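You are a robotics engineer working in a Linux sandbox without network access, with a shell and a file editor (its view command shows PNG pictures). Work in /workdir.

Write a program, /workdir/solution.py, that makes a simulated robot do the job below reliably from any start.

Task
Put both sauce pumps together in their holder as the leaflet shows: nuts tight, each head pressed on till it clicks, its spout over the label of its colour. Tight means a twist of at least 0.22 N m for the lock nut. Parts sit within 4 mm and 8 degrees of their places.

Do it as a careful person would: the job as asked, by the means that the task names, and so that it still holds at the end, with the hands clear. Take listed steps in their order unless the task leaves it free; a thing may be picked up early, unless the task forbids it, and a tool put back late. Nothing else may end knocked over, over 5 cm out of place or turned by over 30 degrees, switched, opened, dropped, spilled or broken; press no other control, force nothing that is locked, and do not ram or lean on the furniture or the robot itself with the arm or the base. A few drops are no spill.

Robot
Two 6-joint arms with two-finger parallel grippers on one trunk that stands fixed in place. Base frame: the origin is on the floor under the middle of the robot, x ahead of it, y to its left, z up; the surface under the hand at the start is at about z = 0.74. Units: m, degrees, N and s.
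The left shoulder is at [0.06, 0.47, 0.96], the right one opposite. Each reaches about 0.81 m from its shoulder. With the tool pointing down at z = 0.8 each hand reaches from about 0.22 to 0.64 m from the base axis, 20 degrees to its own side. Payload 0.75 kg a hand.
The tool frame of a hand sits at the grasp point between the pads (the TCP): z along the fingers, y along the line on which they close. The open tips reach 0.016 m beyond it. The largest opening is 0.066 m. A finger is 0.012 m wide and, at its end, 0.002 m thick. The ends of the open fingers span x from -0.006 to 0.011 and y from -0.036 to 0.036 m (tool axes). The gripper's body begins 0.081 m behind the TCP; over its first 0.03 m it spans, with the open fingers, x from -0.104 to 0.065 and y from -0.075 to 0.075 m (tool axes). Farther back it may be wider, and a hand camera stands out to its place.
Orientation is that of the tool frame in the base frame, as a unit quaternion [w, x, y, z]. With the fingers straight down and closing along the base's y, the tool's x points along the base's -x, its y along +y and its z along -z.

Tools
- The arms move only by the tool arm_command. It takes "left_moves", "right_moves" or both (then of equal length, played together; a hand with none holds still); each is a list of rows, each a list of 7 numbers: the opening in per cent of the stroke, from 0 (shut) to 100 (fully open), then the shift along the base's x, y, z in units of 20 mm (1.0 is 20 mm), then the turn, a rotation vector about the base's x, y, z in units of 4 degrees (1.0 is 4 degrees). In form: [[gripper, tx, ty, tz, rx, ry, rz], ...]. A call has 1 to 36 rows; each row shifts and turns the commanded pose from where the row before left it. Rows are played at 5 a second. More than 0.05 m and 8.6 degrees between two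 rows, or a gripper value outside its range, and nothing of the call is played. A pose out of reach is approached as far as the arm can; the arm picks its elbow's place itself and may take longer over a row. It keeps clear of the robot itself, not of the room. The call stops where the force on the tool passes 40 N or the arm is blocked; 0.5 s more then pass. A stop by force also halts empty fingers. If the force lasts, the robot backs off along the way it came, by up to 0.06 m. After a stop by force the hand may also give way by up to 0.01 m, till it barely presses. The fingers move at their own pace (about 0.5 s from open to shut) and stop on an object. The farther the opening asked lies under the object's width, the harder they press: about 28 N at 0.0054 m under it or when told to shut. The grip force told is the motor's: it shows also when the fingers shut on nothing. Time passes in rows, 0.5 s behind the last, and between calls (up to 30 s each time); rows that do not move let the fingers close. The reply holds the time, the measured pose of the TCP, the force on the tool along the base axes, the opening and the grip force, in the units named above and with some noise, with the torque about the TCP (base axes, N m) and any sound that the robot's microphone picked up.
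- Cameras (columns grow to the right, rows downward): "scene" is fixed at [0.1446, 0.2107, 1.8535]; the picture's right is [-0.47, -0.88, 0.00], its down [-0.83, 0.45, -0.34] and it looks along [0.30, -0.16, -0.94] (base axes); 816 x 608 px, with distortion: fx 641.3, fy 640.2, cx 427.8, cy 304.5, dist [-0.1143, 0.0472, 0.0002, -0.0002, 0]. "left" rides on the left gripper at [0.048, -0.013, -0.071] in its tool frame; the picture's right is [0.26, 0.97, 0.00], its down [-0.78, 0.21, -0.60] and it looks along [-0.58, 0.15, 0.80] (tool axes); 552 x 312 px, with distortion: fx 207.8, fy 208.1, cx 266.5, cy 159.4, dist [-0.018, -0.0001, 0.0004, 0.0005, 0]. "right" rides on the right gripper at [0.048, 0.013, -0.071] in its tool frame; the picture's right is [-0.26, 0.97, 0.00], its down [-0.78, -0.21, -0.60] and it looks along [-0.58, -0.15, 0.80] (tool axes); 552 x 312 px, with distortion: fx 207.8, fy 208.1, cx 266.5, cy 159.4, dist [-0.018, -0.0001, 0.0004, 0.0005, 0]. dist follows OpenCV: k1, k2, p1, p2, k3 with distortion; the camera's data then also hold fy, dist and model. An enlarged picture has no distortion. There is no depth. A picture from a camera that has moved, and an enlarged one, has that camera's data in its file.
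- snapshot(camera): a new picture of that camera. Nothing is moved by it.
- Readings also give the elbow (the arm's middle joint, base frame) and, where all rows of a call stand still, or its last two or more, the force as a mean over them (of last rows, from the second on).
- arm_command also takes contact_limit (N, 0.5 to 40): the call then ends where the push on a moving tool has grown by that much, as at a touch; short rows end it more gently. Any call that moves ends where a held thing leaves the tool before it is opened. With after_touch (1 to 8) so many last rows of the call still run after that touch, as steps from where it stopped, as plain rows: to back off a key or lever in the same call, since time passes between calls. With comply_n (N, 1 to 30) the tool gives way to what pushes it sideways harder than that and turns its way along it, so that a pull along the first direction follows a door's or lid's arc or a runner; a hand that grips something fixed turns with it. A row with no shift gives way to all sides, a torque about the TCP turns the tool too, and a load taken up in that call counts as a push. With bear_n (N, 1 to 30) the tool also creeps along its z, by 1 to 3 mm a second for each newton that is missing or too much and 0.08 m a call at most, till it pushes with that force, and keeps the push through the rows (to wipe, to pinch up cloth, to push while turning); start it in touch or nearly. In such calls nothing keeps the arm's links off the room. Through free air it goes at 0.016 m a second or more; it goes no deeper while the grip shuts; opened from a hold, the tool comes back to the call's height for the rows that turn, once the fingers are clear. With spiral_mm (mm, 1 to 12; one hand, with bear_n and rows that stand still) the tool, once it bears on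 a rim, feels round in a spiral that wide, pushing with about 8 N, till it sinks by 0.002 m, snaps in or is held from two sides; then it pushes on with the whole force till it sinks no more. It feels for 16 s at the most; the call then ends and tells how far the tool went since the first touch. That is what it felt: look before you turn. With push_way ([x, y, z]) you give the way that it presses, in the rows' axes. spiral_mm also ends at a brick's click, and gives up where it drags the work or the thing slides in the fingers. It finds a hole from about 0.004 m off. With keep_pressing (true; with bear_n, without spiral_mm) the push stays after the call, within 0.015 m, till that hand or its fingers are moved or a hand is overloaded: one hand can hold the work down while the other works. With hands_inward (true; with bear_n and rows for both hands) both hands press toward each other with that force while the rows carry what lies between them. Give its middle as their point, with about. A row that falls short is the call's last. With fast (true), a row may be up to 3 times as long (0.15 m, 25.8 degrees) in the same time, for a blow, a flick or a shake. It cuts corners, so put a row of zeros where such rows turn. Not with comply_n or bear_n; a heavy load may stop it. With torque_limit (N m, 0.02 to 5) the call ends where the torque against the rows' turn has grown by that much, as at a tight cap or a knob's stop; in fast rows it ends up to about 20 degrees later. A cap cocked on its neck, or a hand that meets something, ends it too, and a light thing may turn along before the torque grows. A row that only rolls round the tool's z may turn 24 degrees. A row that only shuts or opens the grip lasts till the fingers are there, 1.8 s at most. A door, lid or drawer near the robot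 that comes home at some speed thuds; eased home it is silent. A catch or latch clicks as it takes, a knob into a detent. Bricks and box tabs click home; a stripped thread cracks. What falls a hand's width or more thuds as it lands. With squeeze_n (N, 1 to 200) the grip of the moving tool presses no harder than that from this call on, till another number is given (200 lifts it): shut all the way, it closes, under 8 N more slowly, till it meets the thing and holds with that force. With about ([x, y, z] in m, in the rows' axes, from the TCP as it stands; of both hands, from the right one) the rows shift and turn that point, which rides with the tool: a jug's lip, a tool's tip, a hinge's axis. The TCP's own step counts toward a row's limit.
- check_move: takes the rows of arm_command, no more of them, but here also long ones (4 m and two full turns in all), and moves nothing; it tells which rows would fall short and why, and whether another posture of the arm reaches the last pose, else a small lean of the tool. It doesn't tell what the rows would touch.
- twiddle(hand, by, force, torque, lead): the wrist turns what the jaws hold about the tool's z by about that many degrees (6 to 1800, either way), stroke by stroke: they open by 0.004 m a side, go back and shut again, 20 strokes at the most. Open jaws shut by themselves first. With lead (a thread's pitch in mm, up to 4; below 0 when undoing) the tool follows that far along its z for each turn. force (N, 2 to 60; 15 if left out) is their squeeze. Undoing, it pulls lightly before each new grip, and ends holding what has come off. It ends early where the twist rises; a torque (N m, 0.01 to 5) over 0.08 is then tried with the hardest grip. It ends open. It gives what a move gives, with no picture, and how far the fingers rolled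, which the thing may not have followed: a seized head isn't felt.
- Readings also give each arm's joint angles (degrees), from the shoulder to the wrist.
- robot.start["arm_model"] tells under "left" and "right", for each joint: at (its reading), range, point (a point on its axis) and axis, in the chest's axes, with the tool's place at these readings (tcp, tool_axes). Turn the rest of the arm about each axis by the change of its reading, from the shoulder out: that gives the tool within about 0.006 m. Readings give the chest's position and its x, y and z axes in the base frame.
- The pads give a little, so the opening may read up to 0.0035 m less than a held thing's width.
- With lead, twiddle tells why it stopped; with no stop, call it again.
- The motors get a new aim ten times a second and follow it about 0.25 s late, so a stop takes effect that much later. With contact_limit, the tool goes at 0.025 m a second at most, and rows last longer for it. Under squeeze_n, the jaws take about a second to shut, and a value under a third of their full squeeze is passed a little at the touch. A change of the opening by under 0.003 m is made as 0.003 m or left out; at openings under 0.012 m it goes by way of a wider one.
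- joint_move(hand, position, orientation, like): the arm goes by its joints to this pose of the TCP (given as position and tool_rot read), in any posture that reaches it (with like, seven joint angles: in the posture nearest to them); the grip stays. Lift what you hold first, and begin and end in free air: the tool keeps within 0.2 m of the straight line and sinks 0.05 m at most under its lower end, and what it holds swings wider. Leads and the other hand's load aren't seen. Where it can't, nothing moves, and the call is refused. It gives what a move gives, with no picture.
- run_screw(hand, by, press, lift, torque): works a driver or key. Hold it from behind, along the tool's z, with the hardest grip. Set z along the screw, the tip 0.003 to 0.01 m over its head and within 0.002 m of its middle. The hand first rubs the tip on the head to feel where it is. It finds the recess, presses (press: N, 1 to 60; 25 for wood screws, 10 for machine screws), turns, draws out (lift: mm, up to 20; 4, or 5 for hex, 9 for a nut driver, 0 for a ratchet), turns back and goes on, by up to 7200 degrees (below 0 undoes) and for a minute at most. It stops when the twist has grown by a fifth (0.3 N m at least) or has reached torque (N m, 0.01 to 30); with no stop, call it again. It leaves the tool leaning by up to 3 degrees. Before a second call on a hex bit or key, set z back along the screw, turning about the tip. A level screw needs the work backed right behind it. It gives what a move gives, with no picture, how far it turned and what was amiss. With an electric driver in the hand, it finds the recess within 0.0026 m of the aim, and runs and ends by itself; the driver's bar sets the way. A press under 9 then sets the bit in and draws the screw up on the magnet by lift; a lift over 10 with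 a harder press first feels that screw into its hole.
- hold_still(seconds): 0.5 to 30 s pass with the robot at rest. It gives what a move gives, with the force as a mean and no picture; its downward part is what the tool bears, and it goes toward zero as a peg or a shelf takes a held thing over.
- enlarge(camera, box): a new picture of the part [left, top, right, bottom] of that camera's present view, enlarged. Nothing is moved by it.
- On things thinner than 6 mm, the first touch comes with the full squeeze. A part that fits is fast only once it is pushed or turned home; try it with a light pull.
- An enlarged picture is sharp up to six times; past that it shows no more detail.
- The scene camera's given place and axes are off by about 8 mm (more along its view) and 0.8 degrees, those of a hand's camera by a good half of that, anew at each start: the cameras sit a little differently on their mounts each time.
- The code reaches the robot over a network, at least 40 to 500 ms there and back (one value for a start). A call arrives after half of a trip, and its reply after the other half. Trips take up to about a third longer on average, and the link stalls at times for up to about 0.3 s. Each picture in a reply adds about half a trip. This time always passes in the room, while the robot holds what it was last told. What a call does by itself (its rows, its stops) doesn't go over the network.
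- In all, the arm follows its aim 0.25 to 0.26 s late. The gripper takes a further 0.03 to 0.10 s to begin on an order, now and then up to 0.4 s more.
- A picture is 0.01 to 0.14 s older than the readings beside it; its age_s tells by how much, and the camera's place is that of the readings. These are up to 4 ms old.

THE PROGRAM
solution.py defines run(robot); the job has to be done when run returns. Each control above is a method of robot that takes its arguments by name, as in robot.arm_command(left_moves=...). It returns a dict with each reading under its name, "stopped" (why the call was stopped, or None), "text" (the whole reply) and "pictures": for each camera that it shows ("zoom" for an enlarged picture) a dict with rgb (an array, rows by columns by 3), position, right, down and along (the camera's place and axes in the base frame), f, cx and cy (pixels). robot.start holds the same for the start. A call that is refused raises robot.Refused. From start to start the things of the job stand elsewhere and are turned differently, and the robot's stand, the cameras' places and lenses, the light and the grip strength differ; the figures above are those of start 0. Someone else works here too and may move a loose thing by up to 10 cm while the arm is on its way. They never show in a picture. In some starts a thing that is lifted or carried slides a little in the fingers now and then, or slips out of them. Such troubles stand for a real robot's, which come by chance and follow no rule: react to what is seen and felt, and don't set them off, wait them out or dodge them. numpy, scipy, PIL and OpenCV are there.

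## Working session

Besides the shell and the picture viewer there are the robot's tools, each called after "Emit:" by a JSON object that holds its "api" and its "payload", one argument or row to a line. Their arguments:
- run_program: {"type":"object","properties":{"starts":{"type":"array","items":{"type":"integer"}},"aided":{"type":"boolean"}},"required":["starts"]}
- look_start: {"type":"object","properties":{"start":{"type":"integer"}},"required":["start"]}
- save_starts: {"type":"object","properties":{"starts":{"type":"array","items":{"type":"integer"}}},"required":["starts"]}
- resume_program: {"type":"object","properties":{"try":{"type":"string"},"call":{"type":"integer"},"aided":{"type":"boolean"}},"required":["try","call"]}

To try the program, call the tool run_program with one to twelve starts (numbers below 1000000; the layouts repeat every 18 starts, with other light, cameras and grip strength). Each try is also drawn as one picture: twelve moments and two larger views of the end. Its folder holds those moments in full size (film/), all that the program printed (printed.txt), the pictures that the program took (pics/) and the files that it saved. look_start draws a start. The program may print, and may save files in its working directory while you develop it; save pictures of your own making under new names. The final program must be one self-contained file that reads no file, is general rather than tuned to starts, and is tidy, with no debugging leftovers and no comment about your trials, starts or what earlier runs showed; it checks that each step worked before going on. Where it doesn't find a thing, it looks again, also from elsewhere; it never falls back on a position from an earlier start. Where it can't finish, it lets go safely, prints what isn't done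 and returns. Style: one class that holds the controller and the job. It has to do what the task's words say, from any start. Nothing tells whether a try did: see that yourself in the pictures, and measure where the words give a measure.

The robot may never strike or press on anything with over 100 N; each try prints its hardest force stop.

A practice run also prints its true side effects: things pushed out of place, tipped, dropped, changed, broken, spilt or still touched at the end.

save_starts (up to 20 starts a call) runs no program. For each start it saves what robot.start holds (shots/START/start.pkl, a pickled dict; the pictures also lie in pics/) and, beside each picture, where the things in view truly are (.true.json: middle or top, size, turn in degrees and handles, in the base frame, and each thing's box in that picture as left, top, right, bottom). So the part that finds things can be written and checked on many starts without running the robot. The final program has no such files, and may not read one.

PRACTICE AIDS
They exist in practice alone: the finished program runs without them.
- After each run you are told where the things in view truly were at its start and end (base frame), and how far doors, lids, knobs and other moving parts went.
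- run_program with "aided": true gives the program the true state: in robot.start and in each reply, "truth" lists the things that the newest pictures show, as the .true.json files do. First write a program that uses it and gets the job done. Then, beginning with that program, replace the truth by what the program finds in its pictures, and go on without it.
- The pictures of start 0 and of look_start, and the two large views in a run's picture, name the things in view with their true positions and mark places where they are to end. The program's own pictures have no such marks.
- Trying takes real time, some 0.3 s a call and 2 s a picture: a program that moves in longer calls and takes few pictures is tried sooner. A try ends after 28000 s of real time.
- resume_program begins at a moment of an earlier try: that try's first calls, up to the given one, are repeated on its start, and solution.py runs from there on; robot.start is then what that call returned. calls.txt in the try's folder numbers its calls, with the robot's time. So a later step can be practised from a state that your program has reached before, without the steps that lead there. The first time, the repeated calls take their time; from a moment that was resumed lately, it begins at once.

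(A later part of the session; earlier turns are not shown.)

Emit:
{"api": "run_program", "payload": {
  "starts": [0,1,2,3,4,5,6,7,8,9,10,14],
  "aided": true
}}

```text
start 0: the program ran to its end; ended at 706 s after 261 calls; force stops 0; side effects: none; picture: runs/039_start0/film.png
truly, at the start (base frame, m): sauce pump holder middle [0.422, 0.013, 0.787], turned 85.0 degrees; square sauce jar middle [0.562, 0.402, 0.8], turned 143.0 degrees; jar cover middle [0.388, 0.397, 0.76], turned -92.0 degrees; pump barrel middle [0.535, -0.191, 0.808], turned -90.0 degrees; pump plunger middle [0.535, -0.326, 0.795], turned -90.0 degrees; return spring middle [0.46, -0.191, 0.775], turned -90.0 degrees; valve ball middle [0.39, -0.191, 0.753], turned -90.0 degrees; portion collar middle [0.315, -0.191, 0.752], turned -90.0 degrees; square sauce jar middle [0.533, 0.255, 0.8], turned -92.0 degrees; jar cover middle [0.368, 0.261, 0.76], turned 179.0 degrees; pump barrel middle [0.535, -0.256, 0.808], turned -90.0 degrees; pump plunger middle [0.572, -0.416, 0.795], turned -75.0 degrees; return spring middle [0.46, -0.256, 0.775], turned -90.0 degrees; valve ball middle [0.39, -0.256, 0.753], turned -90.0 degrees; portion collar middle [0.315, -0.256, 0.752], turned -90.0 degrees; lock nut middle [0.45, -0.313, 0.757], turned -90.0 degrees
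truly, at the end (base frame, m): sauce pump holder middle [0.422, 0.013, 0.787], turned 85.0 degrees; square sauce jar middle [0.562, 0.402, 0.8], turned 143.0 degrees; jar cover middle [0.388, 0.397, 0.76], turned -92.0 degrees; pump barrel middle [0.535, -0.191, 0.808], turned -90.0 degrees; pump plunger middle [0.535, -0.326, 0.795], turned -90.0 degrees; return spring middle [0.46, -0.191, 0.775], turned -90.0 degrees; valve ball middle [0.39, -0.191, 0.753], turned -90.0 degrees; portion collar middle [0.315, -0.191, 0.752], turned -90.0 degrees; square sauce jar middle [0.533, 0.255, 0.8], turned -92.0 degrees; jar cover middle [0.367, 0.261, 0.76], turned 177.0 degrees; pump barrel middle [0.535, -0.256, 0.808], turned -90.0 degrees; pump plunger middle [0.414, 0.301, 0.808], turned 95.0 degrees; return spring middle [0.46, -0.256, 0.775], turned -90.0 degrees; valve ball middle [0.39, -0.256, 0.753], turned -90.0 degrees; portion collar middle [0.315, -0.256, 0.752], turned -90.0 degrees; lock nut middle [0.45, -0.313, 0.757], turned -90.0 degrees
Setting in the red head: dropped on purpose.
Setting in the nut: dropped on purpose.
Setting in the plunger: dropped on purpose.
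Setting in the plunger: the right arm was stopped on its way.

start 1: the program ran to its end; ended at 727 s after 286 calls; force stops 1, the hardest at 44 N; side effects: none; picture: runs/039_start1/film.png
truly, at the start (base frame, m): sauce pump holder middle [0.525, 0.066, 0.787], turned 73.0 degrees; square sauce jar middle [0.548, 0.48, 0.8], turned -87.0 degrees; jar cover middle [0.44, 0.45, 0.76], turned 6.0 degrees; pump barrel middle [0.585, -0.141, 0.808], turned -90.0 degrees; pump plunger middle [0.602, -0.401, 0.79], turned -100.0 degrees; return spring middle [0.51, -0.141, 0.775], turned -90.0 degrees; valve ball middle [0.44, -0.141, 0.753], turned -90.0 degrees; portion collar middle [0.365, -0.141, 0.752], turned -90.0 degrees; square sauce jar middle [0.556, 0.344, 0.8], turned -87.0 degrees; jar cover middle [0.406, 0.336, 0.76], turned -87.0 degrees; pump barrel middle [0.585, -0.206, 0.808], turned -90.0 degrees; pump plunger middle [0.566, -0.301, 0.795], turned 142.0 degrees; return spring middle [0.51, -0.206, 0.775], turned -90.0 degrees; valve ball middle [0.44, -0.206, 0.753], turned -90.0 degrees; portion collar middle [0.365, -0.206, 0.752], turned -90.0 degrees; lock nut middle [0.5, -0.263, 0.757], turned -90.0 degrees
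truly, at the end (base frame, m): sauce pump holder middle [0.525, 0.066, 0.787], turned 73.0 degrees; square sauce jar middle [0.548, 0.48, 0.8], turned -87.0 degrees; jar cover middle [0.44, 0.45, 0.76], turned 6.0 degrees; pump barrel middle [0.585, -0.141, 0.808], turned -90.0 degrees; pump plunger middle [0.602, -0.401, 0.79], turned -100.0 degrees; return spring middle [0.51, -0.141, 0.775], turned -90.0 degrees; valve ball middle [0.44, -0.141, 0.753], turned -90.0 degrees; portion collar middle [0.365, -0.141, 0.752], turned -90.0 degrees; square sauce jar middle [0.556, 0.344, 0.8], turned -87.0 degrees; jar cover middle [0.406, 0.336, 0.76], turned -87.0 degrees; pump barrel middle [0.585, -0.206, 0.808], turned -90.0 degrees; pump plunger middle [0.566, -0.301, 0.795], turned 142.0 degrees; return spring middle [0.552, -0.202, 0.757], turned 174.0 degrees; valve ball middle [0.44, -0.206, 0.753], turned -90.0 degrees; portion collar middle [0.483, 0.296, 0.752], turned 52.0 degrees; lock nut middle [0.5, -0.263, 0.757], turned -90.0 degrees
Setting in the yellow head: the yellow head is not where it was.
Setting in the yellow head: dropped on purpose.
Setting in the yellow head: the right arm was stopped on its way.
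Setting in the collar: dropped on purpose.
Setting in the spring: dropped on purpose.
Setting in the spring: the spring is out of reach.
Setting in the spring: the spring is out of reach.
Setting in the spring: the spring is out of reach.
Setting in the spring: the spring is out of reach.
Setting in the spring: the spring is out of reach.
Setting in the spring: the spring is out of reach.
Setting in the spring: the spring is out of reach.

start 2: the program ran to its end; ended at 725 s after 303 calls; force stops 0; side effects: none; picture: runs/039_start2/film.png
truly, at the start (base frame, m): sauce pump holder middle [0.395, -0.002, 0.787], turned -6.0 degrees; square sauce jar middle [0.53, 0.386, 0.8], turned -98.0 degrees; jar cover middle [0.362, 0.398, 0.76], turned -100.0 degrees; pump barrel middle [0.519, -0.193, 0.808], turned -88.0 degrees; pump plunger middle [0.55, -0.362, 0.795], turned -166.0 degrees; return spring middle [0.444, -0.196, 0.775], turned -88.0 degrees; valve ball middle [0.374, -0.198, 0.753], turned -88.0 degrees; portion collar middle [0.299, -0.201, 0.752], turned -88.0 degrees; square sauce jar middle [0.509, 0.252, 0.8], turned -98.0 degrees; jar cover middle [0.361, 0.274, 0.76], turned -98.0 degrees; pump barrel middle [0.521, -0.258, 0.808], turned -88.0 degrees; pump plunger middle [0.543, -0.42, 0.795], turned -32.0 degrees; return spring middle [0.446, -0.261, 0.775], turned -88.0 degrees; valve ball middle [0.376, -0.263, 0.753], turned -88.0 degrees; portion collar middle [0.301, -0.266, 0.752], turned -88.0 degrees; lock nut middle [0.438, -0.318, 0.757], turned -88.0 degrees
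truly, at the end (base frame, m): sauce pump holder middle [0.395, -0.002, 0.787], turned -6.0 degrees; square sauce jar middle [0.53, 0.386, 0.8], turned -98.0 degrees; jar cover middle [0.362, 0.398, 0.76], turned -100.0 degrees; pump barrel middle [0.983, -0.005, 0.758], turned 57.0 degrees; pump plunger middle [0.552, -0.361, 0.795], turned -166.0 degrees; return spring middle [0.445, -0.196, 0.775], turned -88.0 degrees; valve ball middle [0.375, -0.199, 0.753], turned -88.0 degrees; portion collar middle [0.3, -0.202, 0.752], turned -88.0 degrees; square sauce jar middle [0.509, 0.252, 0.8], turned -98.0 degrees; jar cover middle [0.361, 0.274, 0.76], turned -98.0 degrees; pump barrel middle [0.522, -0.258, 0.808], turned -88.0 degrees; pump plunger middle [0.545, -0.419, 0.795], turned -32.0 degrees; return spring middle [0.42, -0.233, 0.757], turned -135.0 degrees; valve ball middle [0.377, -0.264, 0.753], turned -88.0 degrees; portion collar middle [0.303, -0.267, 0.752], turned -88.0 degrees; lock nut middle [0.44, -0.318, 0.757], turned -88.0 degrees
Setting in the red head: dropped on purpose.
Setting in the red head: the red head is out of reach.
Setting in the red head: the red head is out of reach.
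Setting in the red head: the red head is out of reach.
Setting in the red head: the red head is out of reach.
Setting in the spring: dropped on purpose.
Setting in the spring: the spring is out of reach.
Setting in the spring: the spring is out of reach.
Setting in the spring: the spring is out of reach.
Setting in the spring: the spring is out of reach.
Setting in the spring: the spring is out of reach.
Setting in the spring: the spring is out of reach.
Setting in the spring: the spring is out of reach.
Setting in the barrel: dropped on purpose.

start 3: the program ran to its end; ended at 761 s after 282 calls; force stops 0; side effects: none; picture: runs/039_start3/film.png
truly, at the start (base frame, m): sauce pump holder middle [0.444, 0.054, 0.787], turned 24.0 degrees; square sauce jar middle [0.578, 0.434, 0.8], turned -176.0 degrees; jar cover middle [0.36, 0.476, 0.76], turned 109.0 degrees; pump barrel middle [0.585, -0.141, 0.808], turned -90.0 degrees; pump plunger middle [0.596, -0.426, 0.79], turned -125.0 degrees; return spring middle [0.51, -0.141, 0.775], turned -90.0 degrees; valve ball middle [0.44, -0.141, 0.753], turned -90.0 degrees; portion collar middle [0.365, -0.141, 0.752], turned -90.0 degrees; square sauce jar middle [0.547, 0.324, 0.8], turned -88.0 degrees; jar cover middle [0.377, 0.324, 0.76], turned 94.0 degrees; pump barrel middle [0.585, -0.206, 0.808], turned -90.0 degrees; pump plunger middle [0.585, -0.341, 0.795], turned -90.0 degrees; return spring middle [0.51, -0.206, 0.775], turned -90.0 degrees; valve ball middle [0.44, -0.206, 0.753], turned -90.0 degrees; portion collar middle [0.365, -0.206, 0.752], turned -90.0 degrees; lock nut middle [0.5, -0.263, 0.757], turned -90.0 degrees
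truly, at the end (base frame, m): sauce pump holder middle [0.444, 0.053, 0.787], turned 24.0 degrees; square sauce jar middle [0.578, 0.434, 0.8], turned -176.0 degrees; jar cover middle [0.36, 0.476, 0.76], turned 109.0 degrees; pump barrel middle [0.585, -0.141, 0.808], turned -90.0 degrees; pump plunger middle [0.596, -0.426, 0.79], turned -125.0 degrees; return spring middle [0.51, -0.141, 0.775], turned -90.0 degrees; valve ball middle [0.44, -0.141, 0.753], turned -90.0 degrees; portion collar middle [0.365, -0.141, 0.752], turned -90.0 degrees; square sauce jar middle [0.547, 0.324, 0.8], turned -88.0 degrees; jar cover middle [0.377, 0.324, 0.76], turned 94.0 degrees; pump barrel middle [0.585, -0.206, 0.808], turned -90.0 degrees; pump plunger middle [0.631, -0.19, 0.757], turned 151.0 degrees; return spring middle [0.51, -0.206, 0.775], turned -90.0 degrees; valve ball middle [0.44, -0.206, 0.753], turned -90.0 degrees; portion collar middle [0.365, -0.206, 0.752], turned -90.0 degrees; lock nut middle [0.485, 0.218, 0.752], turned -10.0 degrees
Setting in the red head: dropped on purpose.
Setting in the nut: dropped on purpose.
Setting in the nut: the nut is not where it was.
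Setting in the plunger: dropped on purpose.
Setting in the plunger: the plunger is out of reach.
Setting in the plunger: the plunger is out of reach.
Setting in the plunger: the plunger is out of reach.
Setting in the plunger: the plunger is out of reach.
Setting in the plunger: the plunger is out of reach.
Setting in the plunger: the plunger is out of reach.
Setting in the plunger: the plunger is out of reach.

start 4: the program ran to its end; ended at 755 s after 306 calls; force stops 0; side effects: none; picture: runs/039_start4/film.png
truly, at the start (base frame, m): sauce pump holder middle [0.466, 0.058, 0.787], turned -21.0 degrees; square sauce jar middle [0.575, 0.45, 0.8], turned -17.0 degrees; jar cover middle [0.426, 0.441, 0.76], turned -92.0 degrees; pump barrel middle [0.585, -0.141, 0.808], turned -90.0 degrees; pump plunger middle [0.618, -0.4, 0.79], turned -179.0 degrees; return spring middle [0.51, -0.141, 0.775], turned -90.0 degrees; valve ball middle [0.44, -0.141, 0.753], turned -90.0 degrees; portion collar middle [0.365, -0.141, 0.752], turned -90.0 degrees; square sauce jar middle [0.599, 0.32, 0.8], turned -105.0 degrees; jar cover middle [0.457, 0.298, 0.76], turned 117.0 degrees; pump barrel middle [0.585, -0.206, 0.808], turned -90.0 degrees; pump plunger middle [0.516, -0.421, 0.79], turned -77.0 degrees; return spring middle [0.51, -0.206, 0.775], turned -90.0 degrees; valve ball middle [0.44, -0.206, 0.753], turned -90.0 degrees; portion collar middle [0.365, -0.206, 0.752], turned -90.0 degrees; lock nut middle [0.5, -0.263, 0.757], turned -90.0 degrees
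truly, at the end (base frame, m): sauce pump holder middle [0.466, 0.058, 0.787], turned -21.0 degrees; square sauce jar middle [0.575, 0.45, 0.8], turned -17.0 degrees; jar cover middle [0.426, 0.441, 0.76], turned -92.0 degrees; pump barrel middle [0.585, -0.141, 0.808], turned -90.0 degrees; pump plunger middle [0.618, -0.4, 0.79], turned -179.0 degrees; return spring middle [0.576, -0.04, 0.76], turned 78.0 degrees; valve ball middle [0.44, -0.141, 0.753], turned -90.0 degrees; portion collar middle [0.365, -0.141, 0.752], turned -90.0 degrees; square sauce jar middle [0.599, 0.32, 0.8], turned -105.0 degrees; jar cover middle [0.457, 0.298, 0.76], turned 117.0 degrees; pump barrel middle [0.585, -0.206, 0.808], turned -90.0 degrees; pump plunger middle [0.516, -0.421, 0.79], turned -77.0 degrees; return spring middle [0.51, -0.206, 0.775], turned -90.0 degrees; valve ball middle [0.44, -0.206, 0.753], turned -90.0 degrees; portion collar middle [0.355, -0.383, 0.759], turned -67.0 degrees; lock nut middle [0.5, -0.263, 0.757], turned -90.0 degrees
Setting in the yellow head: dropped on purpose.
Setting in the collar: dropped on purpose.
Setting in the spring: dropped on purpose.

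start 5: the program ran to its end; ended at 1478 s after 492 calls; force stops 0; side effects: none; picture: runs/039_start5/film.png
truly, at the start (base frame, m): sauce pump holder middle [0.452, 0.016, 0.787], turned -90.0 degrees; square sauce jar middle [0.467, 0.401, 0.8], turned -90.0 degrees; jar cover middle [0.34, 0.431, 0.76], turned -29.0 degrees; pump barrel middle [0.535, -0.188, 0.808], turned -89.0 degrees; pump plunger middle [0.521, -0.36, 0.795], turned -27.0 degrees; return spring middle [0.46, -0.19, 0.775], turned -89.0 degrees; valve ball middle [0.39, -0.191, 0.753], turned -89.0 degrees; portion collar middle [0.315, -0.193, 0.752], turned -89.0 degrees; square sauce jar middle [0.511, 0.29, 0.8], turned -90.0 degrees; jar cover middle [0.361, 0.29, 0.76], turned -90.0 degrees; pump barrel middle [0.537, -0.253, 0.808], turned -89.0 degrees; pump plunger middle [0.498, -0.486, 0.79], turned 132.0 degrees; return spring middle [0.462, -0.255, 0.775], turned -89.0 degrees; valve ball middle [0.392, -0.256, 0.753], turned -89.0 degrees; portion collar middle [0.317, -0.258, 0.752], turned -89.0 degrees; lock nut middle [0.453, -0.312, 0.757], turned -89.0 degrees
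truly, at the end (base frame, m): sauce pump holder middle [0.452, 0.016, 0.787], turned -90.0 degrees; square sauce jar middle [0.467, 0.401, 0.8], turned -90.0 degrees; jar cover middle [0.34, 0.431, 0.76], turned -29.0 degrees; pump barrel middle [0.579, -0.151, 0.767], turned -119.0 degrees; pump plunger middle [0.521, -0.36, 0.795], turned -27.0 degrees; return spring middle [0.46, -0.19, 0.775], turned -88.0 degrees; valve ball middle [0.39, -0.191, 0.753], turned -89.0 degrees; portion collar middle [0.315, -0.193, 0.752], turned -89.0 degrees; square sauce jar middle [0.511, 0.29, 0.8], turned -90.0 degrees; jar cover middle [0.361, 0.29, 0.76], turned -90.0 degrees; pump barrel middle [0.537, -0.253, 0.808], turned -89.0 degrees; pump plunger middle [0.498, -0.486, 0.79], turned 132.0 degrees; return spring middle [0.464, -0.221, 0.757], turned -96.0 degrees; valve ball middle [0.392, -0.256, 0.753], turned -89.0 degrees; portion collar middle [0.317, -0.258, 0.752], turned -89.0 degrees; lock nut middle [0.453, -0.312, 0.757], turned -89.0 degrees
Setting in the red head: dropped on purpose.
Setting in the red head: the red head is not where it was.
Setting in the red head: the red head is not where it was.
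Setting in the red head: the red head is not where it was.
Setting in the red head: the red head is not where it was.
Setting in the red head: the red head is not where it was.
Setting in the red head: the right arm was stopped on its way.
Setting in the spring: dropped on purpose.
Setting in the spring: the spring is out of reach.
Setting in the spring: the spring is out of reach.
Setting in the spring: the spring is out of reach.
Setting in the spring: the spring is out of reach.
Setting in the spring: the spring is out of reach.
Setting in the spring: the spring is out of reach.
Setting in the spring: the spring is out of reach.
Setting in the barrel: dropped on purpose.
Setting in the barrel: the barrel is not where it was.
Setting in the barrel: the barrel is not where it was.
Setting in the barrel: the barrel is not where it was.
Setting in the barrel: the barrel is not where it was.
Setting in the barrel: the barrel is not where it was.
Setting in the barrel: the barrel is out of reach.
Setting in the barrel: the barrel is out of reach.

start 6: the program ran to its end; ended at 889 s after 347 calls; force stops 1, the hardest at 41 N; side effects: none; picture: runs/039_start6/film.png
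truly, at the start (base frame, m): sauce pump holder middle [0.401, -0.01, 0.787], turned -167.0 degrees; square sauce jar middle [0.53, 0.39, 0.8], turned 65.0 degrees; jar cover middle [0.353, 0.396, 0.76], turned -175.0 degrees; pump barrel middle [0.535, -0.191, 0.808], turned -90.0 degrees; pump plunger middle [0.535, -0.326, 0.795], turned -90.0 degrees; return spring middle [0.46, -0.191, 0.775], turned -90.0 degrees; valve ball middle [0.39, -0.191, 0.753], turned -90.0 degrees; portion collar middle [0.315, -0.191, 0.752], turned -90.0 degrees; square sauce jar middle [0.523, 0.258, 0.8], turned -85.0 degrees; jar cover middle [0.336, 0.248, 0.76], turned 111.0 degrees; pump barrel middle [0.535, -0.256, 0.808], turned -90.0 degrees; pump plunger middle [0.517, -0.369, 0.795], turned 146.0 degrees; return spring middle [0.46, -0.256, 0.775], turned -90.0 degrees; valve ball middle [0.39, -0.256, 0.753], turned -90.0 degrees; portion collar middle [0.315, -0.256, 0.752], turned -90.0 degrees; lock nut middle [0.45, -0.313, 0.757], turned -90.0 degrees
truly, at the end (base frame, m): sauce pump holder middle [0.401, -0.01, 0.787], turned -167.0 degrees; square sauce jar middle [0.53, 0.39, 0.8], turned 65.0 degrees; jar cover middle [0.353, 0.396, 0.76], turned -175.0 degrees; pump barrel middle [0.536, -0.191, 0.808], turned -90.0 degrees; pump plunger middle [0.536, -0.326, 0.795], turned -90.0 degrees; return spring middle [0.461, -0.191, 0.775], turned -90.0 degrees; valve ball middle [0.391, -0.192, 0.753], turned -89.0 degrees; portion collar middle [0.316, -0.192, 0.752], turned -90.0 degrees; square sauce jar middle [0.523, 0.258, 0.8], turned -85.0 degrees; jar cover middle [0.336, 0.248, 0.76], turned 111.0 degrees; pump barrel middle [0.536, -0.256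, 0.808], turned -90.0 degrees; pump plunger middle [0.484, -0.508, 0.749], turned 135.0 degrees; return spring middle [0.461, -0.256, 0.775], turned -90.0 degrees; valve ball middle [0.391, -0.256, 0.753], turned -88.0 degrees; portion collar middle [0.316, -0.257, 0.752], turned -90.0 degrees; lock nut middle [0.451, -0.313, 0.757], turned -90.0 degrees
Setting in the red head: dropped on purpose.
Setting in the red head: the right hand met something.
Setting in the red head: the red head is not where it was.
Setting in the nut: dropped on purpose.
Setting in the nut: the nut is not where it was.
Setting in the plunger: dropped on purpose.

start 7: the program ran to its end; ended at 718 s after 247 calls; force stops 0; side effects: none; picture: runs/039_start7/film.png
truly, at the start (base frame, m): sauce pump holder middle [0.389, -0.001, 0.787], turned -165.0 degrees; square sauce jar middle [0.501, 0.383, 0.8], turned -93.0 degrees; jar cover middle [0.378, 0.379, 0.76], turned -161.0 degrees; pump barrel middle [0.535, -0.191, 0.808], turned -90.0 degrees; pump plunger middle [0.535, -0.326, 0.795], turned -90.0 degrees; return spring middle [0.46, -0.191, 0.775], turned -90.0 degrees; valve ball middle [0.39, -0.191, 0.753], turned -90.0 degrees; portion collar middle [0.315, -0.191, 0.752], turned -90.0 degrees; square sauce jar middle [0.514, 0.244, 0.8], turned 35.0 degrees; jar cover middle [0.345, 0.254, 0.76], turned -93.0 degrees; pump barrel middle [0.535, -0.256, 0.808], turned -90.0 degrees; pump plunger middle [0.558, -0.473, 0.79], turned -131.0 degrees; return spring middle [0.46, -0.256, 0.775], turned -90.0 degrees; valve ball middle [0.39, -0.256, 0.753], turned -90.0 degrees; portion collar middle [0.315, -0.256, 0.752], turned -90.0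 degrees; lock nut middle [0.45, -0.313, 0.757], turned -90.0 degrees
truly, at the end (base frame, m): sauce pump holder middle [0.389, -0.001, 0.787], turned -165.0 degrees; square sauce jar middle [0.501, 0.383, 0.8], turned -93.0 degrees; jar cover middle [0.378, 0.379, 0.76], turned -161.0 degrees; pump barrel middle [0.536, -0.191, 0.808], turned -90.0 degrees; pump plunger middle [0.537, -0.326, 0.795], turned -90.0 degrees; return spring middle [0.461, -0.191, 0.775], turned -90.0 degrees; valve ball middle [0.392, -0.192, 0.753], turned -89.0 degrees; portion collar middle [0.316, -0.192, 0.752], turned -90.0 degrees; square sauce jar middle [0.518, 0.249, 0.8], turned 31.0 degrees; jar cover middle [0.341, 0.255, 0.76], turned -96.0 degrees; pump barrel middle [0.537, -0.256, 0.808], turned -90.0 degrees; pump plunger middle [0.558, -0.473, 0.79], turned -131.0 degrees; return spring middle [0.456, -0.295, 0.782], turned -15.0 degrees; valve ball middle [0.392, -0.257, 0.753], turned -90.0 degrees; portion collar middle [0.352, -0.383, 0.752], turned -30.0 degrees; lock nut middle [0.452, -0.313, 0.757], turned -90.0 degrees
Setting in the yellow head: dropped on purpose.
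Setting in the yellow head: the yellow head is not where it was.
Setting in the spring: dropped on purpose.

start 8: the program ran to its end; ended at 672 s after 241 calls; force stops 0; side effects: none; picture: runs/039_start8/film.png
truly, at the start (base frame, m): sauce pump holder middle [0.453, 0.017, 0.787], turned 107.0 degrees; square sauce jar middle [0.54, 0.415, 0.8], turned -157.0 degrees; jar cover middle [0.403, 0.424, 0.76], turned -95.0 degrees; pump barrel middle [0.535, -0.191, 0.808], turned -90.0 degrees; pump plunger middle [0.476, -0.482, 0.79], turned -144.0 degrees; return spring middle [0.46, -0.191, 0.775], turned -90.0 degrees; valve ball middle [0.39, -0.191, 0.753], turned -90.0 degrees; portion collar middle [0.315, -0.191, 0.752], turned -90.0 degrees; square sauce jar middle [0.54, 0.276, 0.8], turned -95.0 degrees; jar cover middle [0.391, 0.289, 0.76], turned -95.0 degrees; pump barrel middle [0.535, -0.256, 0.808], turned -90.0 degrees; pump plunger middle [0.557, -0.409, 0.795], turned 45.0 degrees; return spring middle [0.46, -0.256, 0.775], turned -90.0 degrees; valve ball middle [0.39, -0.256, 0.753], turned -90.0 degrees; portion collar middle [0.315, -0.256, 0.752], turned -90.0 degrees; lock nut middle [0.45, -0.313, 0.757], turned -90.0 degrees
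truly, at the end (base frame, m): sauce pump holder middle [0.453, 0.017, 0.787], turned 107.0 degrees; square sauce jar middle [0.54, 0.415, 0.8], turned -157.0 degrees; jar cover middle [0.403, 0.424, 0.76], turned -95.0 degrees; pump barrel middle [1.009, -0.129, 0.758], turned 173.0 degrees; pump plunger middle [0.476, -0.482, 0.79], turned -144.0 degrees; return spring middle [0.46, -0.191, 0.775], turned -90.0 degrees; valve ball middle [0.39, -0.191, 0.753], turned -90.0 degrees; portion collar middle [0.315, -0.191, 0.752], turned -90.0 degrees; square sauce jar middle [0.54, 0.276, 0.8], turned -95.0 degrees; jar cover middle [0.391, 0.289, 0.76], turned -95.0 degrees; pump barrel middle [0.535, -0.256, 0.808], turned -90.0 degrees; pump plunger middle [0.557, -0.409, 0.795], turned 45.0 degrees; return spring middle [0.346, 0.174, 0.752], turned 175.0 degrees; valve ball middle [0.39, -0.256, 0.753], turned -89.0 degrees; portion collar middle [0.315, -0.256, 0.752], turned -90.0 degrees; lock nut middle [0.45, -0.313, 0.757], turned -90.0 degrees
Setting in the spring: dropped on purpose.
Setting in the barrel: dropped on purpose.

start 9: the program ran to its end; ended at 697 s after 263 calls; force stops 0; side effects: none; picture: runs/039_start9/film.png
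truly, at the start (base frame, m): sauce pump holder middle [0.391, 0.008, 0.787], turned -101.0 degrees; square sauce jar middle [0.579, 0.407, 0.8], turned -16.0 degrees; jar cover middle [0.396, 0.384, 0.76], turned 179.0 degrees; pump barrel middle [0.535, -0.191, 0.808], turned -90.0 degrees; pump plunger middle [0.57, -0.402, 0.795], turned 145.0 degrees; return spring middle [0.46, -0.191, 0.775], turned -90.0 degrees; valve ball middle [0.39, -0.191, 0.753], turned -90.0 degrees; portion collar middle [0.315, -0.191, 0.752], turned -90.0 degrees; square sauce jar middle [0.554, 0.271, 0.8], turned -89.0 degrees; jar cover middle [0.404, 0.267, 0.76], turned -89.0 degrees; pump barrel middle [0.535, -0.256, 0.808], turned -90.0 degrees; pump plunger middle [0.527, -0.472, 0.79], turned -105.0 degrees; return spring middle [0.46, -0.256, 0.775], turned -90.0 degrees; valve ball middle [0.39, -0.256, 0.753], turned -90.0 degrees; portion collar middle [0.315, -0.256, 0.752], turned -90.0 degrees; lock nut middle [0.45, -0.313, 0.757], turned -90.0 degrees
truly, at the end (base frame, m): sauce pump holder middle [0.391, 0.008, 0.787], turned -101.0 degrees; square sauce jar middle [0.579, 0.407, 0.8], turned -16.0 degrees; jar cover middle [0.396, 0.384, 0.76], turned 179.0 degrees; pump barrel middle [0.535, -0.191, 0.808], turned -90.0 degrees; pump plunger middle [0.58, -0.282, 0.758], turned -74.0 degrees; return spring middle [0.46, -0.191, 0.775], turned -90.0 degrees; valve ball middle [0.39, -0.191, 0.753], turned -90.0 degrees; portion collar middle [0.315, -0.191, 0.752], turned -90.0 degrees; square sauce jar middle [0.554, 0.271, 0.8], turned -89.0 degrees; jar cover middle [0.404, 0.267, 0.76], turned -89.0 degrees; pump barrel middle [0.535, -0.256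, 0.808], turned -90.0 degrees; pump plunger middle [0.349, -0.301, 0.795], turned -104.0 degrees; return spring middle [0.46, -0.256, 0.775], turned -90.0 degrees; valve ball middle [0.39, -0.256, 0.753], turned -90.0 degrees; portion collar middle [0.315, -0.256, 0.752], turned -90.0 degrees; lock nut middle [0.348, -0.378, 0.763], turned 143.0 degrees
Setting in the red head: dropped on purpose.
Setting in the nut: the nut is not where it was.
Setting in the nut: dropped on purpose.
Setting in the plunger: dropped on purpose.

start 10: the program ran to its end; ended at 565 s after 204 calls; force stops 0; side effects: none; picture: runs/039_start10/film.png
truly, at the start (base frame, m): sauce pump holder middle [0.476, 0.02, 0.787], turned 97.0 degrees; square sauce jar middle [0.505, 0.425, 0.8], turned -48.0 degrees; jar cover middle [0.365, 0.421, 0.76], turned -84.0 degrees; pump barrel middle [0.535, -0.191, 0.808], turned -90.0 degrees; pump plunger middle [0.572, -0.33, 0.795], turned 150.0 degrees; return spring middle [0.46, -0.191, 0.775], turned -90.0 degrees; valve ball middle [0.39, -0.191, 0.753], turned -90.0 degrees; portion collar middle [0.315, -0.191, 0.752], turned -90.0 degrees; square sauce jar middle [0.528, 0.3, 0.8], turned -84.0 degrees; jar cover middle [0.379, 0.285, 0.76], turned -84.0 degrees; pump barrel middle [0.535, -0.256, 0.808], turned -90.0 degrees; pump plunger middle [0.54, -0.452, 0.79], turned -81.0 degrees; return spring middle [0.46, -0.256, 0.775], turned -90.0 degrees; valve ball middle [0.39, -0.256, 0.753], turned -90.0 degrees; portion collar middle [0.315, -0.256, 0.752], turned -90.0 degrees; lock nut middle [0.45, -0.313, 0.757], turned -90.0 degrees
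truly, at the end (base frame, m): sauce pump holder middle [0.476, 0.02, 0.787], turned 97.0 degrees; square sauce jar middle [0.505, 0.425, 0.8], turned -48.0 degrees; jar cover middle [0.366, 0.421, 0.76], turned -84.0 degrees; pump barrel middle [0.537, -0.191, 0.808], turned -89.0 degrees; pump plunger middle [0.576, -0.329, 0.795], turned 151.0 degrees; return spring middle [0.338, -0.201, 0.757], turned 142.0 degrees; valve ball middle [0.392, -0.193, 0.753], turned -99.0 degrees; portion collar middle [0.315, -0.193, 0.752], turned -91.0 degrees; square sauce jar middle [0.528, 0.3, 0.8], turned -84.0 degrees; jar cover middle [0.379, 0.286, 0.76], turned -85.0 degrees; pump barrel middle [0.538, -0.256, 0.808], turned -89.0 degrees; pump plunger middle [0.54, -0.452, 0.79], turned -81.0 degrees; return spring middle [0.463, -0.257, 0.775], turned -89.0 degrees; valve ball middle [0.393, -0.258, 0.753], turned -104.0 degrees; portion collar middle [0.353, -0.382, 0.752], turned -88.0 degrees; lock nut middle [0.454, -0.314, 0.757], turned -89.0 degrees
Setting in the yellow head: dropped on purpose.
Setting in the spring: dropped on purpose.
Setting in the spring: the spring is out of reach.
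Setting in the spring: the spring is out of reach.
Setting in the spring: the spring is out of reach.
Setting in the spring: the spring is out of reach.
Setting in the spring: the spring is out of reach.
Setting in the spring: the spring is out of reach.
Setting in the spring: the spring is out of reach.

start 14: the program ran to its end; ended at 899 s after 322 calls; force stops 0; side effects: none; picture: runs/039_start14/film.png
truly, at the start (base frame, m): sauce pump holder middle [0.438, 0.016, 0.787], turned 92.0 degrees; square sauce jar middle [0.58, 0.394, 0.8], turned 163.0 degrees; jar cover middle [0.372, 0.436, 0.76], turned -5.0 degrees; pump barrel middle [0.535, -0.191, 0.808], turned -90.0 degrees; pump plunger middle [0.507, -0.462, 0.79], turned -3.0 degrees; return spring middle [0.46, -0.191, 0.775], turned -90.0 degrees; valve ball middle [0.39, -0.191, 0.753], turned -90.0 degrees; portion collar middle [0.315, -0.191, 0.752], turned -90.0 degrees; square sauce jar middle [0.535, 0.266, 0.8], turned -95.0 degrees; jar cover middle [0.386, 0.279, 0.76], turned -95.0 degrees; pump barrel middle [0.535, -0.256, 0.808], turned -90.0 degrees; pump plunger middle [0.565, -0.483, 0.79], turned 123.0 degrees; return spring middle [0.46, -0.256, 0.775], turned -90.0 degrees; valve ball middle [0.39, -0.256, 0.753], turned -90.0 degrees; portion collar middle [0.315, -0.256, 0.752], turned -90.0 degrees; lock nut middle [0.45, -0.313, 0.757], turned -90.0 degrees
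truly, at the end (base frame, m): sauce pump holder middle [0.438, 0.016, 0.787], turned 92.0 degrees; square sauce jar middle [0.58, 0.394, 0.8], turned 163.0 degrees; jar cover middle [0.372, 0.436, 0.76], turned -5.0 degrees; pump barrel middle [0.493, -0.119, 0.769], turned 159.0 degrees; pump plunger middle [0.507, -0.462, 0.79], turned -3.0 degrees; return spring middle [0.567, -0.112, 0.752], turned -84.0 degrees; valve ball middle [0.39, -0.191, 0.753], turned -90.0 degrees; portion collar middle [0.315, -0.191, 0.752], turned -90.0 degrees; square sauce jar middle [0.535, 0.266, 0.8], turned -95.0 degrees; jar cover middle [0.386, 0.279, 0.76], turned -95.0 degrees; pump barrel middle [0.535, -0.256, 0.808], turned -90.0 degrees; pump plunger middle [0.565, -0.483, 0.79], turned 123.0 degrees; return spring middle [0.46, -0.256, 0.775], turned -90.0 degrees; valve ball middle [0.39, -0.256, 0.753], turned -90.0 degrees; portion collar middle [0.315, -0.256, 0.752], turned -90.0 degrees; lock nut middle [0.45, -0.313, 0.757], turned -90.0 degrees
Setting in the red head: dropped on purpose.
Setting in the spring: the spring is not where it was.
Setting in the spring: the spring is not where it was.
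Setting in the spring: dropped on purpose.
Setting in the spring: the spring is out of reach.
Setting in the spring: the spring is out of reach.
Setting in the spring: the spring is out of reach.
Setting in the spring: the spring is out of reach.
Setting in the spring: the spring is out of reach.
Setting in the barrel: dropped on purpose.
```

```bash
cd /workdir && for d in runs/039_*; do echo "== $d"; grep -E "^(SPILL|TROUBLE|HOLDING|FAILED|STOP|no drop|Traceback)|spare hold" $d/log.txt | uniq | cut -c1-170; done
```

```text
== runs/039_start0
SPILL red head [ 383.39 -340.28  844.33] h 0.11
TROUBLE dropped on purpose
  spare hold right 0.1694402768831975 (0.05, 0, 0.018) 0
HOLDING left red head handed [ 0.47 -0.51  0.34 -0.36  0.23 -0.  ]
SPILL nut [ 449.23 -387.36  843.24] h 0.11
TROUBLE dropped on purpose
HOLDING right nut usual [-0.32 -0.52  0.76  0.34  0.4  -0.  ]
SPILL plunger [ 551.33 -488.6   829.87] h 0.14
TROUBLE dropped on purpose
  spare hold right 3.1651463919033613 [0.   0.   0.01] 40
STOP 217 stopped in row 12 (right hand): the arm was blocked; the commanded pose is now the measured one [] 0.066 0.0408
TROUBLE the right arm was stopped on its way
  spare hold right 3.1188151454837816 [0.   0.   0.01] 15
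HOLDING left plunger handed [-0.3  -0.14 -1.28 -0.13 -0.16  0.  ]
== runs/039_start1
TROUBLE the yellow head is not where it was
SPILL yellow head [ 414.7  -515.03  837.73] h 0.10
TROUBLE dropped on purpose
STOP 103 stopped in row 8 (right hand): the force on the tool passed its limit at 44 N (the readings are from after the stop); the commanded pose is now the measured one 
TROUBLE the right arm was stopped on its way
  spare hold right 1.0522440720203636 (0.05, 0, 0.018) 15
HOLDING left yellow head handed [-0.37 -0.16  0.39 -0.38  0.06 -0.  ]
SPILL collar [ 375.38 -204.67  837.47] h 0.10
TROUBLE dropped on purpose
  spare hold right 3.1380733635910163 [0.   0.   0.01] 0
HOLDING left collar handed [ 0.14 -0.15  0.31 -0.03 -0.14 -0.  ]
SPILL spring [ 502.58 -183.71  830.64] h 0.13
TROUBLE dropped on purpose
TROUBLE the spring is out of reach
FAILED spring the spring could not be set in
== runs/039_start10
STOP 54 stopped in row 10 (right hand): the arm was blocked; the commanded pose is now the measured one [] 0.0659 0.0364
SPILL yellow head [ 422.15 -523.18  815.16] h 0.10
STOP 57 stopped in row 6 (right hand): the arm was blocked (forearm on something outside); the commanded pose is now the measured one [] 0.0659 0.0659
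TROUBLE dropped on purpose
  spare hold right 1.108091477775873 (0.04, 0, 0.018) 30
HOLDING left yellow head handed [-1.13  0.32 -0.89 -0.38  0.21 -0.  ]
no drop place
HOLDING right collar usual [-0.26 -0.87  0.55 -0.02 -0.14 -0.  ]
SPILL spring [ 424.75 -211.19  818.76] h 0.12
TROUBLE dropped on purpose
TROUBLE the spring is out of reach
FAILED spring the spring could not be set in
== runs/039_start14
SPILL red head [ 361.55 -335.7   835.69] h 0.10
TROUBLE dropped on purpose
  spare hold right 0.6199625147971193 (0.05, 0, 0.018) 0
HOLDING left red head handed [ 0.39 -0.25  2.45 -0.66  0.57 -0.  ]
TROUBLE the spring is not where it was
SPILL spring [ 478.77 -181.54  840.05] h 0.14
TROUBLE dropped on purpose
TROUBLE the spring is out of reach
FAILED spring the spring could not be set in
SPILL barrel [ 509.84 -197.52  825.03] h 0.19
TROUBLE dropped on purpose
FAILED barrel the barrel was not found again
== runs/039_start2
SPILL red head [ 313.38 -307.63  838.9 ] h 0.11
TROUBLE dropped on purpose
TROUBLE the red head is out of reach
  spare hold right 4.1111424909969605 (0.04, 0, 0.018) 20
HOLDING left red head handed [ 0.22  0.28  0.47 -0.06 -0.06 -0.  ]
SPILL spring [ 453.93 -260.8   783.7 ] h 0.09
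TROUBLE dropped on purpose
TROUBLE the spring is out of reach
FAILED spring the spring could not be set in
SPILL barrel [ 538.22 -153.38  847.27] h 0.21
TROUBLE dropped on purpose
FAILED barrel the barrel was not found again
== runs/039_start3
SPILL red head [ 418.84 -265.8   836.68] h 0.10
TROUBLE dropped on purpose
  spare hold right 2.344450333198165 (0.05, 0, 0.018) 15
HOLDING left red head handed [ 0.83 -0.34 -0.44  0.81  0.09  0.  ]
SPILL nut [ 458.86 -271.79  836.15] h 0.10
TROUBLE dropped on purpose
  spare hold right 3.187997324179088 [0.   0.   0.01] 25
TROUBLE the nut is not where it was
  spare hold right 4.718935050137363 [0.   0.   0.01] 20
HOLDING left nut handed [ 0.01 -1.    1.11 -0.03 -0.18 -0.  ]
SPILL plunger [ 621.54 -251.64  818.07] h 0.13
TROUBLE dropped on purpose
TROUBLE the plunger is out of reach
FAILED plunger the plunger could not be set in
== runs/039_start4
SPILL yellow head [ 460.36 -494.54  843.33] h 0.10
TROUBLE dropped on purpose
  spare hold right 1.8955170515219442 (0.05, 0, 0.018) 15
HOLDING left yellow head handed [ 0.81 -0.05  1.57  0.54  0.45  0.  ]
SPILL collar [ 341.07 -200.72  825.3 ] h 0.08
TROUBLE dropped on purpose
HOLDING right collar usual [-0.29 -0.05 -0.69  0.25  0.    0.  ]
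SPILL spring [ 521.89 -140.7   842.87] h 0.14
TROUBLE dropped on purpose
FAILED spring the spring was not found again
== runs/039_start5
SPILL red head [ 339.63 -302.16  839.69] h 0.11
TROUBLE dropped on purpose
  spare hold right 1.8531863325919566 (0.05, 0, 0.018) 36
TROUBLE the red head is not where it was
  spare hold right 1.635327461277348 (0.05, 0, 0.018) 20
TROUBLE the red head is not where it was
  spare hold right 2.269448533921871 (0.04, 0, 0.018) 36
TROUBLE the red head is not where it was
  spare hold right 1.6653255652351997 (0.05, 0, 0.018) 20
TROUBLE the red head is not where it was
  spare hold right 1.652976352137321 (0.05, 0, 0.018) 36
TROUBLE the red head is not where it was
  spare hold right 1.930319456417147 (0.05, 0, 0.018) 44
TROUBLE the right arm was stopped on its way
  spare hold right 1.565049293685355 (0.05, 0, 0.018) 25
HOLDING left red head handed [-0.23 -0.26  1.28  0.14 -0.05  0.  ]
SPILL spring [ 447.23 -250.49  822.79] h 0.12
TROUBLE dropped on purpose
TROUBLE the spring is out of reach
FAILED spring the spring could not be set in
SPILL barrel [ 475.71 -140.49  848.46] h 0.20
TROUBLE dropped on purpose
  spare hold right 18.619696320803786 [0.   0.   0.04] 0
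TROUBLE the barrel is not where it was
  spare hold right 19.112377350989714 [0.   0.   0.04] 0
TROUBLE the barrel is not where it was
  spare hold right 18.726660075712367 [0.   0.   0.04] 0
TROUBLE the barrel is not where it was
  spare hold right 20.281342421426473 [0.   0.   0.04] 0
TROUBLE the barrel is not where it was
  spare hold right 20.316895248118136 [0.   0.   0.04] 0
TROUBLE the barrel is not where it was
TROUBLE the barrel is out of reach
FAILED barrel the barrel could not be set in
== runs/039_start6
SPILL red head [ 365.35 -357.62  843.68] h 0.10
TROUBLE dropped on purpose
  spare hold right 3.3094308855877084 (0.05, 0, 0.018) 0
STOP 85 stopped in row 12 (right hand): the force on the tool passed its limit at 41 N (the readings are from after the stop); the commanded pose is now the measured one 
TROUBLE the right hand met something
  spare hold right 3.386144253715379 (0.05, 0, 0.018) 15
TROUBLE the red head is not where it was
  spare hold right 2.9592840851535294 (0.05, 0, 0.018) 15
HOLDING left red head handed [ 0.84 -0.21  0.79  0.07  0.    0.  ]
SPILL nut [ 463.78 -397.08  842.8 ] h 0.10
TROUBLE dropped on purpose
TROUBLE the nut is not where it was
HOLDING right nut usual [ 2.02 -0.43 -0.69 -0.14 -0.12  0.  ]
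SPILL plunger [ 544.48 -451.29  821.29] h 0.13
TROUBLE dropped on purpose
FAILED plunger the plunger was not found again
== runs/039_start7
SPILL yellow head [ 445.95 -499.27  845.87] h 0.11
TROUBLE dropped on purpose
  spare hold right 1.455490052312706 (0.05, 0, 0.018) 0
TROUBLE the yellow head is not where it was
  spare hold right 1.1130152868594338 (0.05, 0, 0.018) 15
HOLDING left yellow head handed [-1.49 -0.51  0.45  0.12  0.07 -0.  ]
no drop place
HOLDING right collar usual [-0.36  0.14 -0.15  0.32 -0.    0.  ]
SPILL spring [ 459.45 -258.94  829.41] h 0.13
TROUBLE dropped on purpose
FAILED spring the spring was not found again
== runs/039_start8
no drop place
HOLDING right red head usual [-0.17 -0.08 -0.19 -0.44  0.16  0.  ]
SPILL spring [ 442.91 -244.45  827.31] h 0.13
TROUBLE dropped on purpose
  spare hold right 3.4890646141074484 [0.   0.   0.02] 0
HOLDING left spring handed [ 0.23 -1.18 -0.18  0.12 -0.33 -0.  ]
SPILL barrel [ 562.55 -212.73  851.78] h 0.21
TROUBLE dropped on purpose
FAILED barrel the barrel was not found again
== runs/039_start9
SPILL red head [ 299.14 -366.52  830.14] h 0.10
TROUBLE dropped on purpose
  spare hold right 4.435479673811135 (0.05, 0, 0.018) 0
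HOLDING left red head handed [ 1.51  0.66 -0.27  0.29  0.24  0.  ]
TROUBLE the nut is not where it was
SPILL nut [ 384.68 -332.5   829.7 ] h 0.09
TROUBLE dropped on purpose
HOLDING right nut usual [-0.23  0.08  0.99 -0.18 -0.48 -0.  ]
SPILL plunger [ 602.9  -370.01  844.3 ] h 0.15
TROUBLE dropped on purpose
HOLDING right plunger usual [-2.08  1.09 -0.46 -0.41  0.15 -0.  ]
```

```bash
cd /workdir && sed -n '/^SPILL red/,/^HOLDING/p' runs/039_start5/log.txt | grep -v "^red head \[" | cut -c1-170 | head -90
```

```text
SPILL red head [ 339.63 -302.16  839.69] h 0.11
TROUBLE dropped on purpose
  examine [0.42 0.34] [ 322.87 -317.96  746.98] 20 
  examine [0.42 0.45] [ 323.19 -316.97  749.8 ] 20 
  examine [0.44 0.47] [ 324.95 -308.45  773.76] 160 
  examine [0.52 0.54] [ 323.28 -329.39  771.53] 110 
  examine [0.85 0.79] [ 328.55 -294.08  755.85] 68 
  examine [0.3  0.29] [ 322.87 -317.96  746.98] 20 
  examine [0.42 0.39] [ 323.19 -316.97  749.8 ] 20 
  examine [0.35 0.39] [ 326.92 -308.68  773.62] 159 
  examine [0.76 0.66] [ 329.28 -293.81  755.17] 68 
  examine [0.47 0.45] [ 323.28 -329.39  771.53] 110 
  hold cost 100.0 right
  hold cost 100.0 left
  meeting 0 cost 20.0
  meeting 0 cost 20.0
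  meeting 0 cost 20.0
  meeting 0 cost 20.0
  meeting 0 cost 20.0
  meeting 0 cost 20.0
  meeting 0 cost 20.0
  meeting 32 cost 1.2
  spare hold right 1.8531863325919566 (0.05, 0, 0.018) 36
   look 82 r red head 0.67 n105 s2.3 [ 1.   0.2  0.9 -0.4  0.1  0.4] 
      colour 0.82
TROUBLE the red head is not where it was
  examine [0.39 0.4 ] [ 323.19 -317.72  746.45] 20 
  examine [0.42 0.47] [ 323.53 -316.73  749.26] 20 
  examine [0.42 0.47] [ 325.46 -308.24  773.22] 160 
  examine [0.53 0.53] [ 323.65 -329.16  770.99] 110 
  examine [0.87 0.81] [ 329.3  -293.92  755.13] 68 
  examine [0.33 0.3 ] [ 323.19 -317.72  746.45] 20 
  examine [0.41 0.39] [ 323.53 -316.73  749.26] 20 
  examine [0.34 0.36] [ 327.43 -308.49  773.07] 159 
  examine [0.75 0.68] [ 329.59 -293.73  755.08] 68 
  examine [0.44 0.48] [ 323.65 -329.16  770.99] 110 
  hold cost 100.0 right
  hold cost 100.0 left
  meeting 0 cost 20.0
  meeting 10 cost 1.6
  spare hold right 1.635327461277348 (0.05, 0, 0.018) 20
   look 108 r red head 0.67 n88 s2.7 [ 0.  -0.5 -0.  -0.4  0.3  0.5] 
      colour 0.86
TROUBLE the red head is not where it was
  examine [0.41 0.39] [ 322.89 -318.4   746.61] 21 
  examine [0.42 0.44] [ 323.23 -317.38  749.41] 21 
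  examine [0.43 0.47] [ 325.16 -308.6   773.27] 159 
  examine [0.53 0.55] [ 323.33 -329.54  771.29] 111 
  examine [0.85 0.77] [ 329.21 -294.01  755.13] 68 
  examine [0.33 0.31] [ 322.89 -318.4   746.61] 21 
  examine [0.45 0.39] [ 323.23 -317.38  749.41] 21 
  examine [0.39 0.4 ] [ 327.13 -308.85  773.12] 158 
  examine [0.76 0.64] [ 329.35 -293.97  755.17] 68 
  examine [0.45 0.42] [ 323.33 -329.54  771.29] 111 
  hold cost 100.0 right
  hold cost 100.0 left
  meeting 0 cost 20.0
  meeting 0 cost 20.0
  meeting 0 cost 20.0
  meeting 0 cost 20.0
  meeting 0 cost 20.0
  meeting 28 cost 1.3
  spare hold right 2.269448533921871 (0.04, 0, 0.018) 36
   look 134 r red head 0.67 n103 s2.5 [ 0.3  0.5  1.4 -0.4  0.1  0.5] 
      colour 0.81
TROUBLE the red head is not where it was
  examine [0.43 0.32] [ 322.83 -317.68  746.69] 20 
  examine [0.41 0.47] [ 323.16 -316.69  749.5 ] 20 
  examine [0.45 0.49] [ 324.92 -308.2   773.48] 160 
  examine [0.56 0.55] [ 323.27 -329.14  771.22] 110 
  examine [0.86 0.77] [ 329.03 -293.84  755.32] 67 
  examine [0.35 0.32] [ 322.83 -317.68  746.69] 20 
  examine [0.41 0.39] [ 323.16 -316.69  749.5 ] 20 
  examine [0.38 0.4 ] [ 326.89 -308.44  773.33] 159 
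  examine [0.75 0.67] [ 329.09 -293.77  755.55] 68 
  examine [0.45 0.44] [ 323.27 -329.14  771.22] 110 
  hold cost 100.0 right
  hold cost 100.0 left
  meeting 10 cost 1.6
  spare hold right 1.6653255652351997 (0.05, 0, 0.018) 20
   look 160 r red head 0.67 n87 s2.5 [-0.1 -0.5 -0.1 -0.4  0.3  0.4] 
      colour 0.84
TROUBLE the red head is not where it was
  examine [0.44 0.39] [ 321.08 -316.29  748.64] 20 
  examine [0.41 0.45] [ 321.4  -315.33  751.47] 20 
  examine [0.45 0.47] [ 323.08 -307.08  775.53] 161 
  examine [0.54 0.59] [ 321.39 -327.99  773.07] 109 
  examine [0.86 0.81] [ 328.79 -293.82  755.93] 68 
  examine [0.36 0.31] [ 321.08 -316.29  748.64] 20 
  examine [0.38 0.39] [ 321.4  -315.33  751.47] 20 
```

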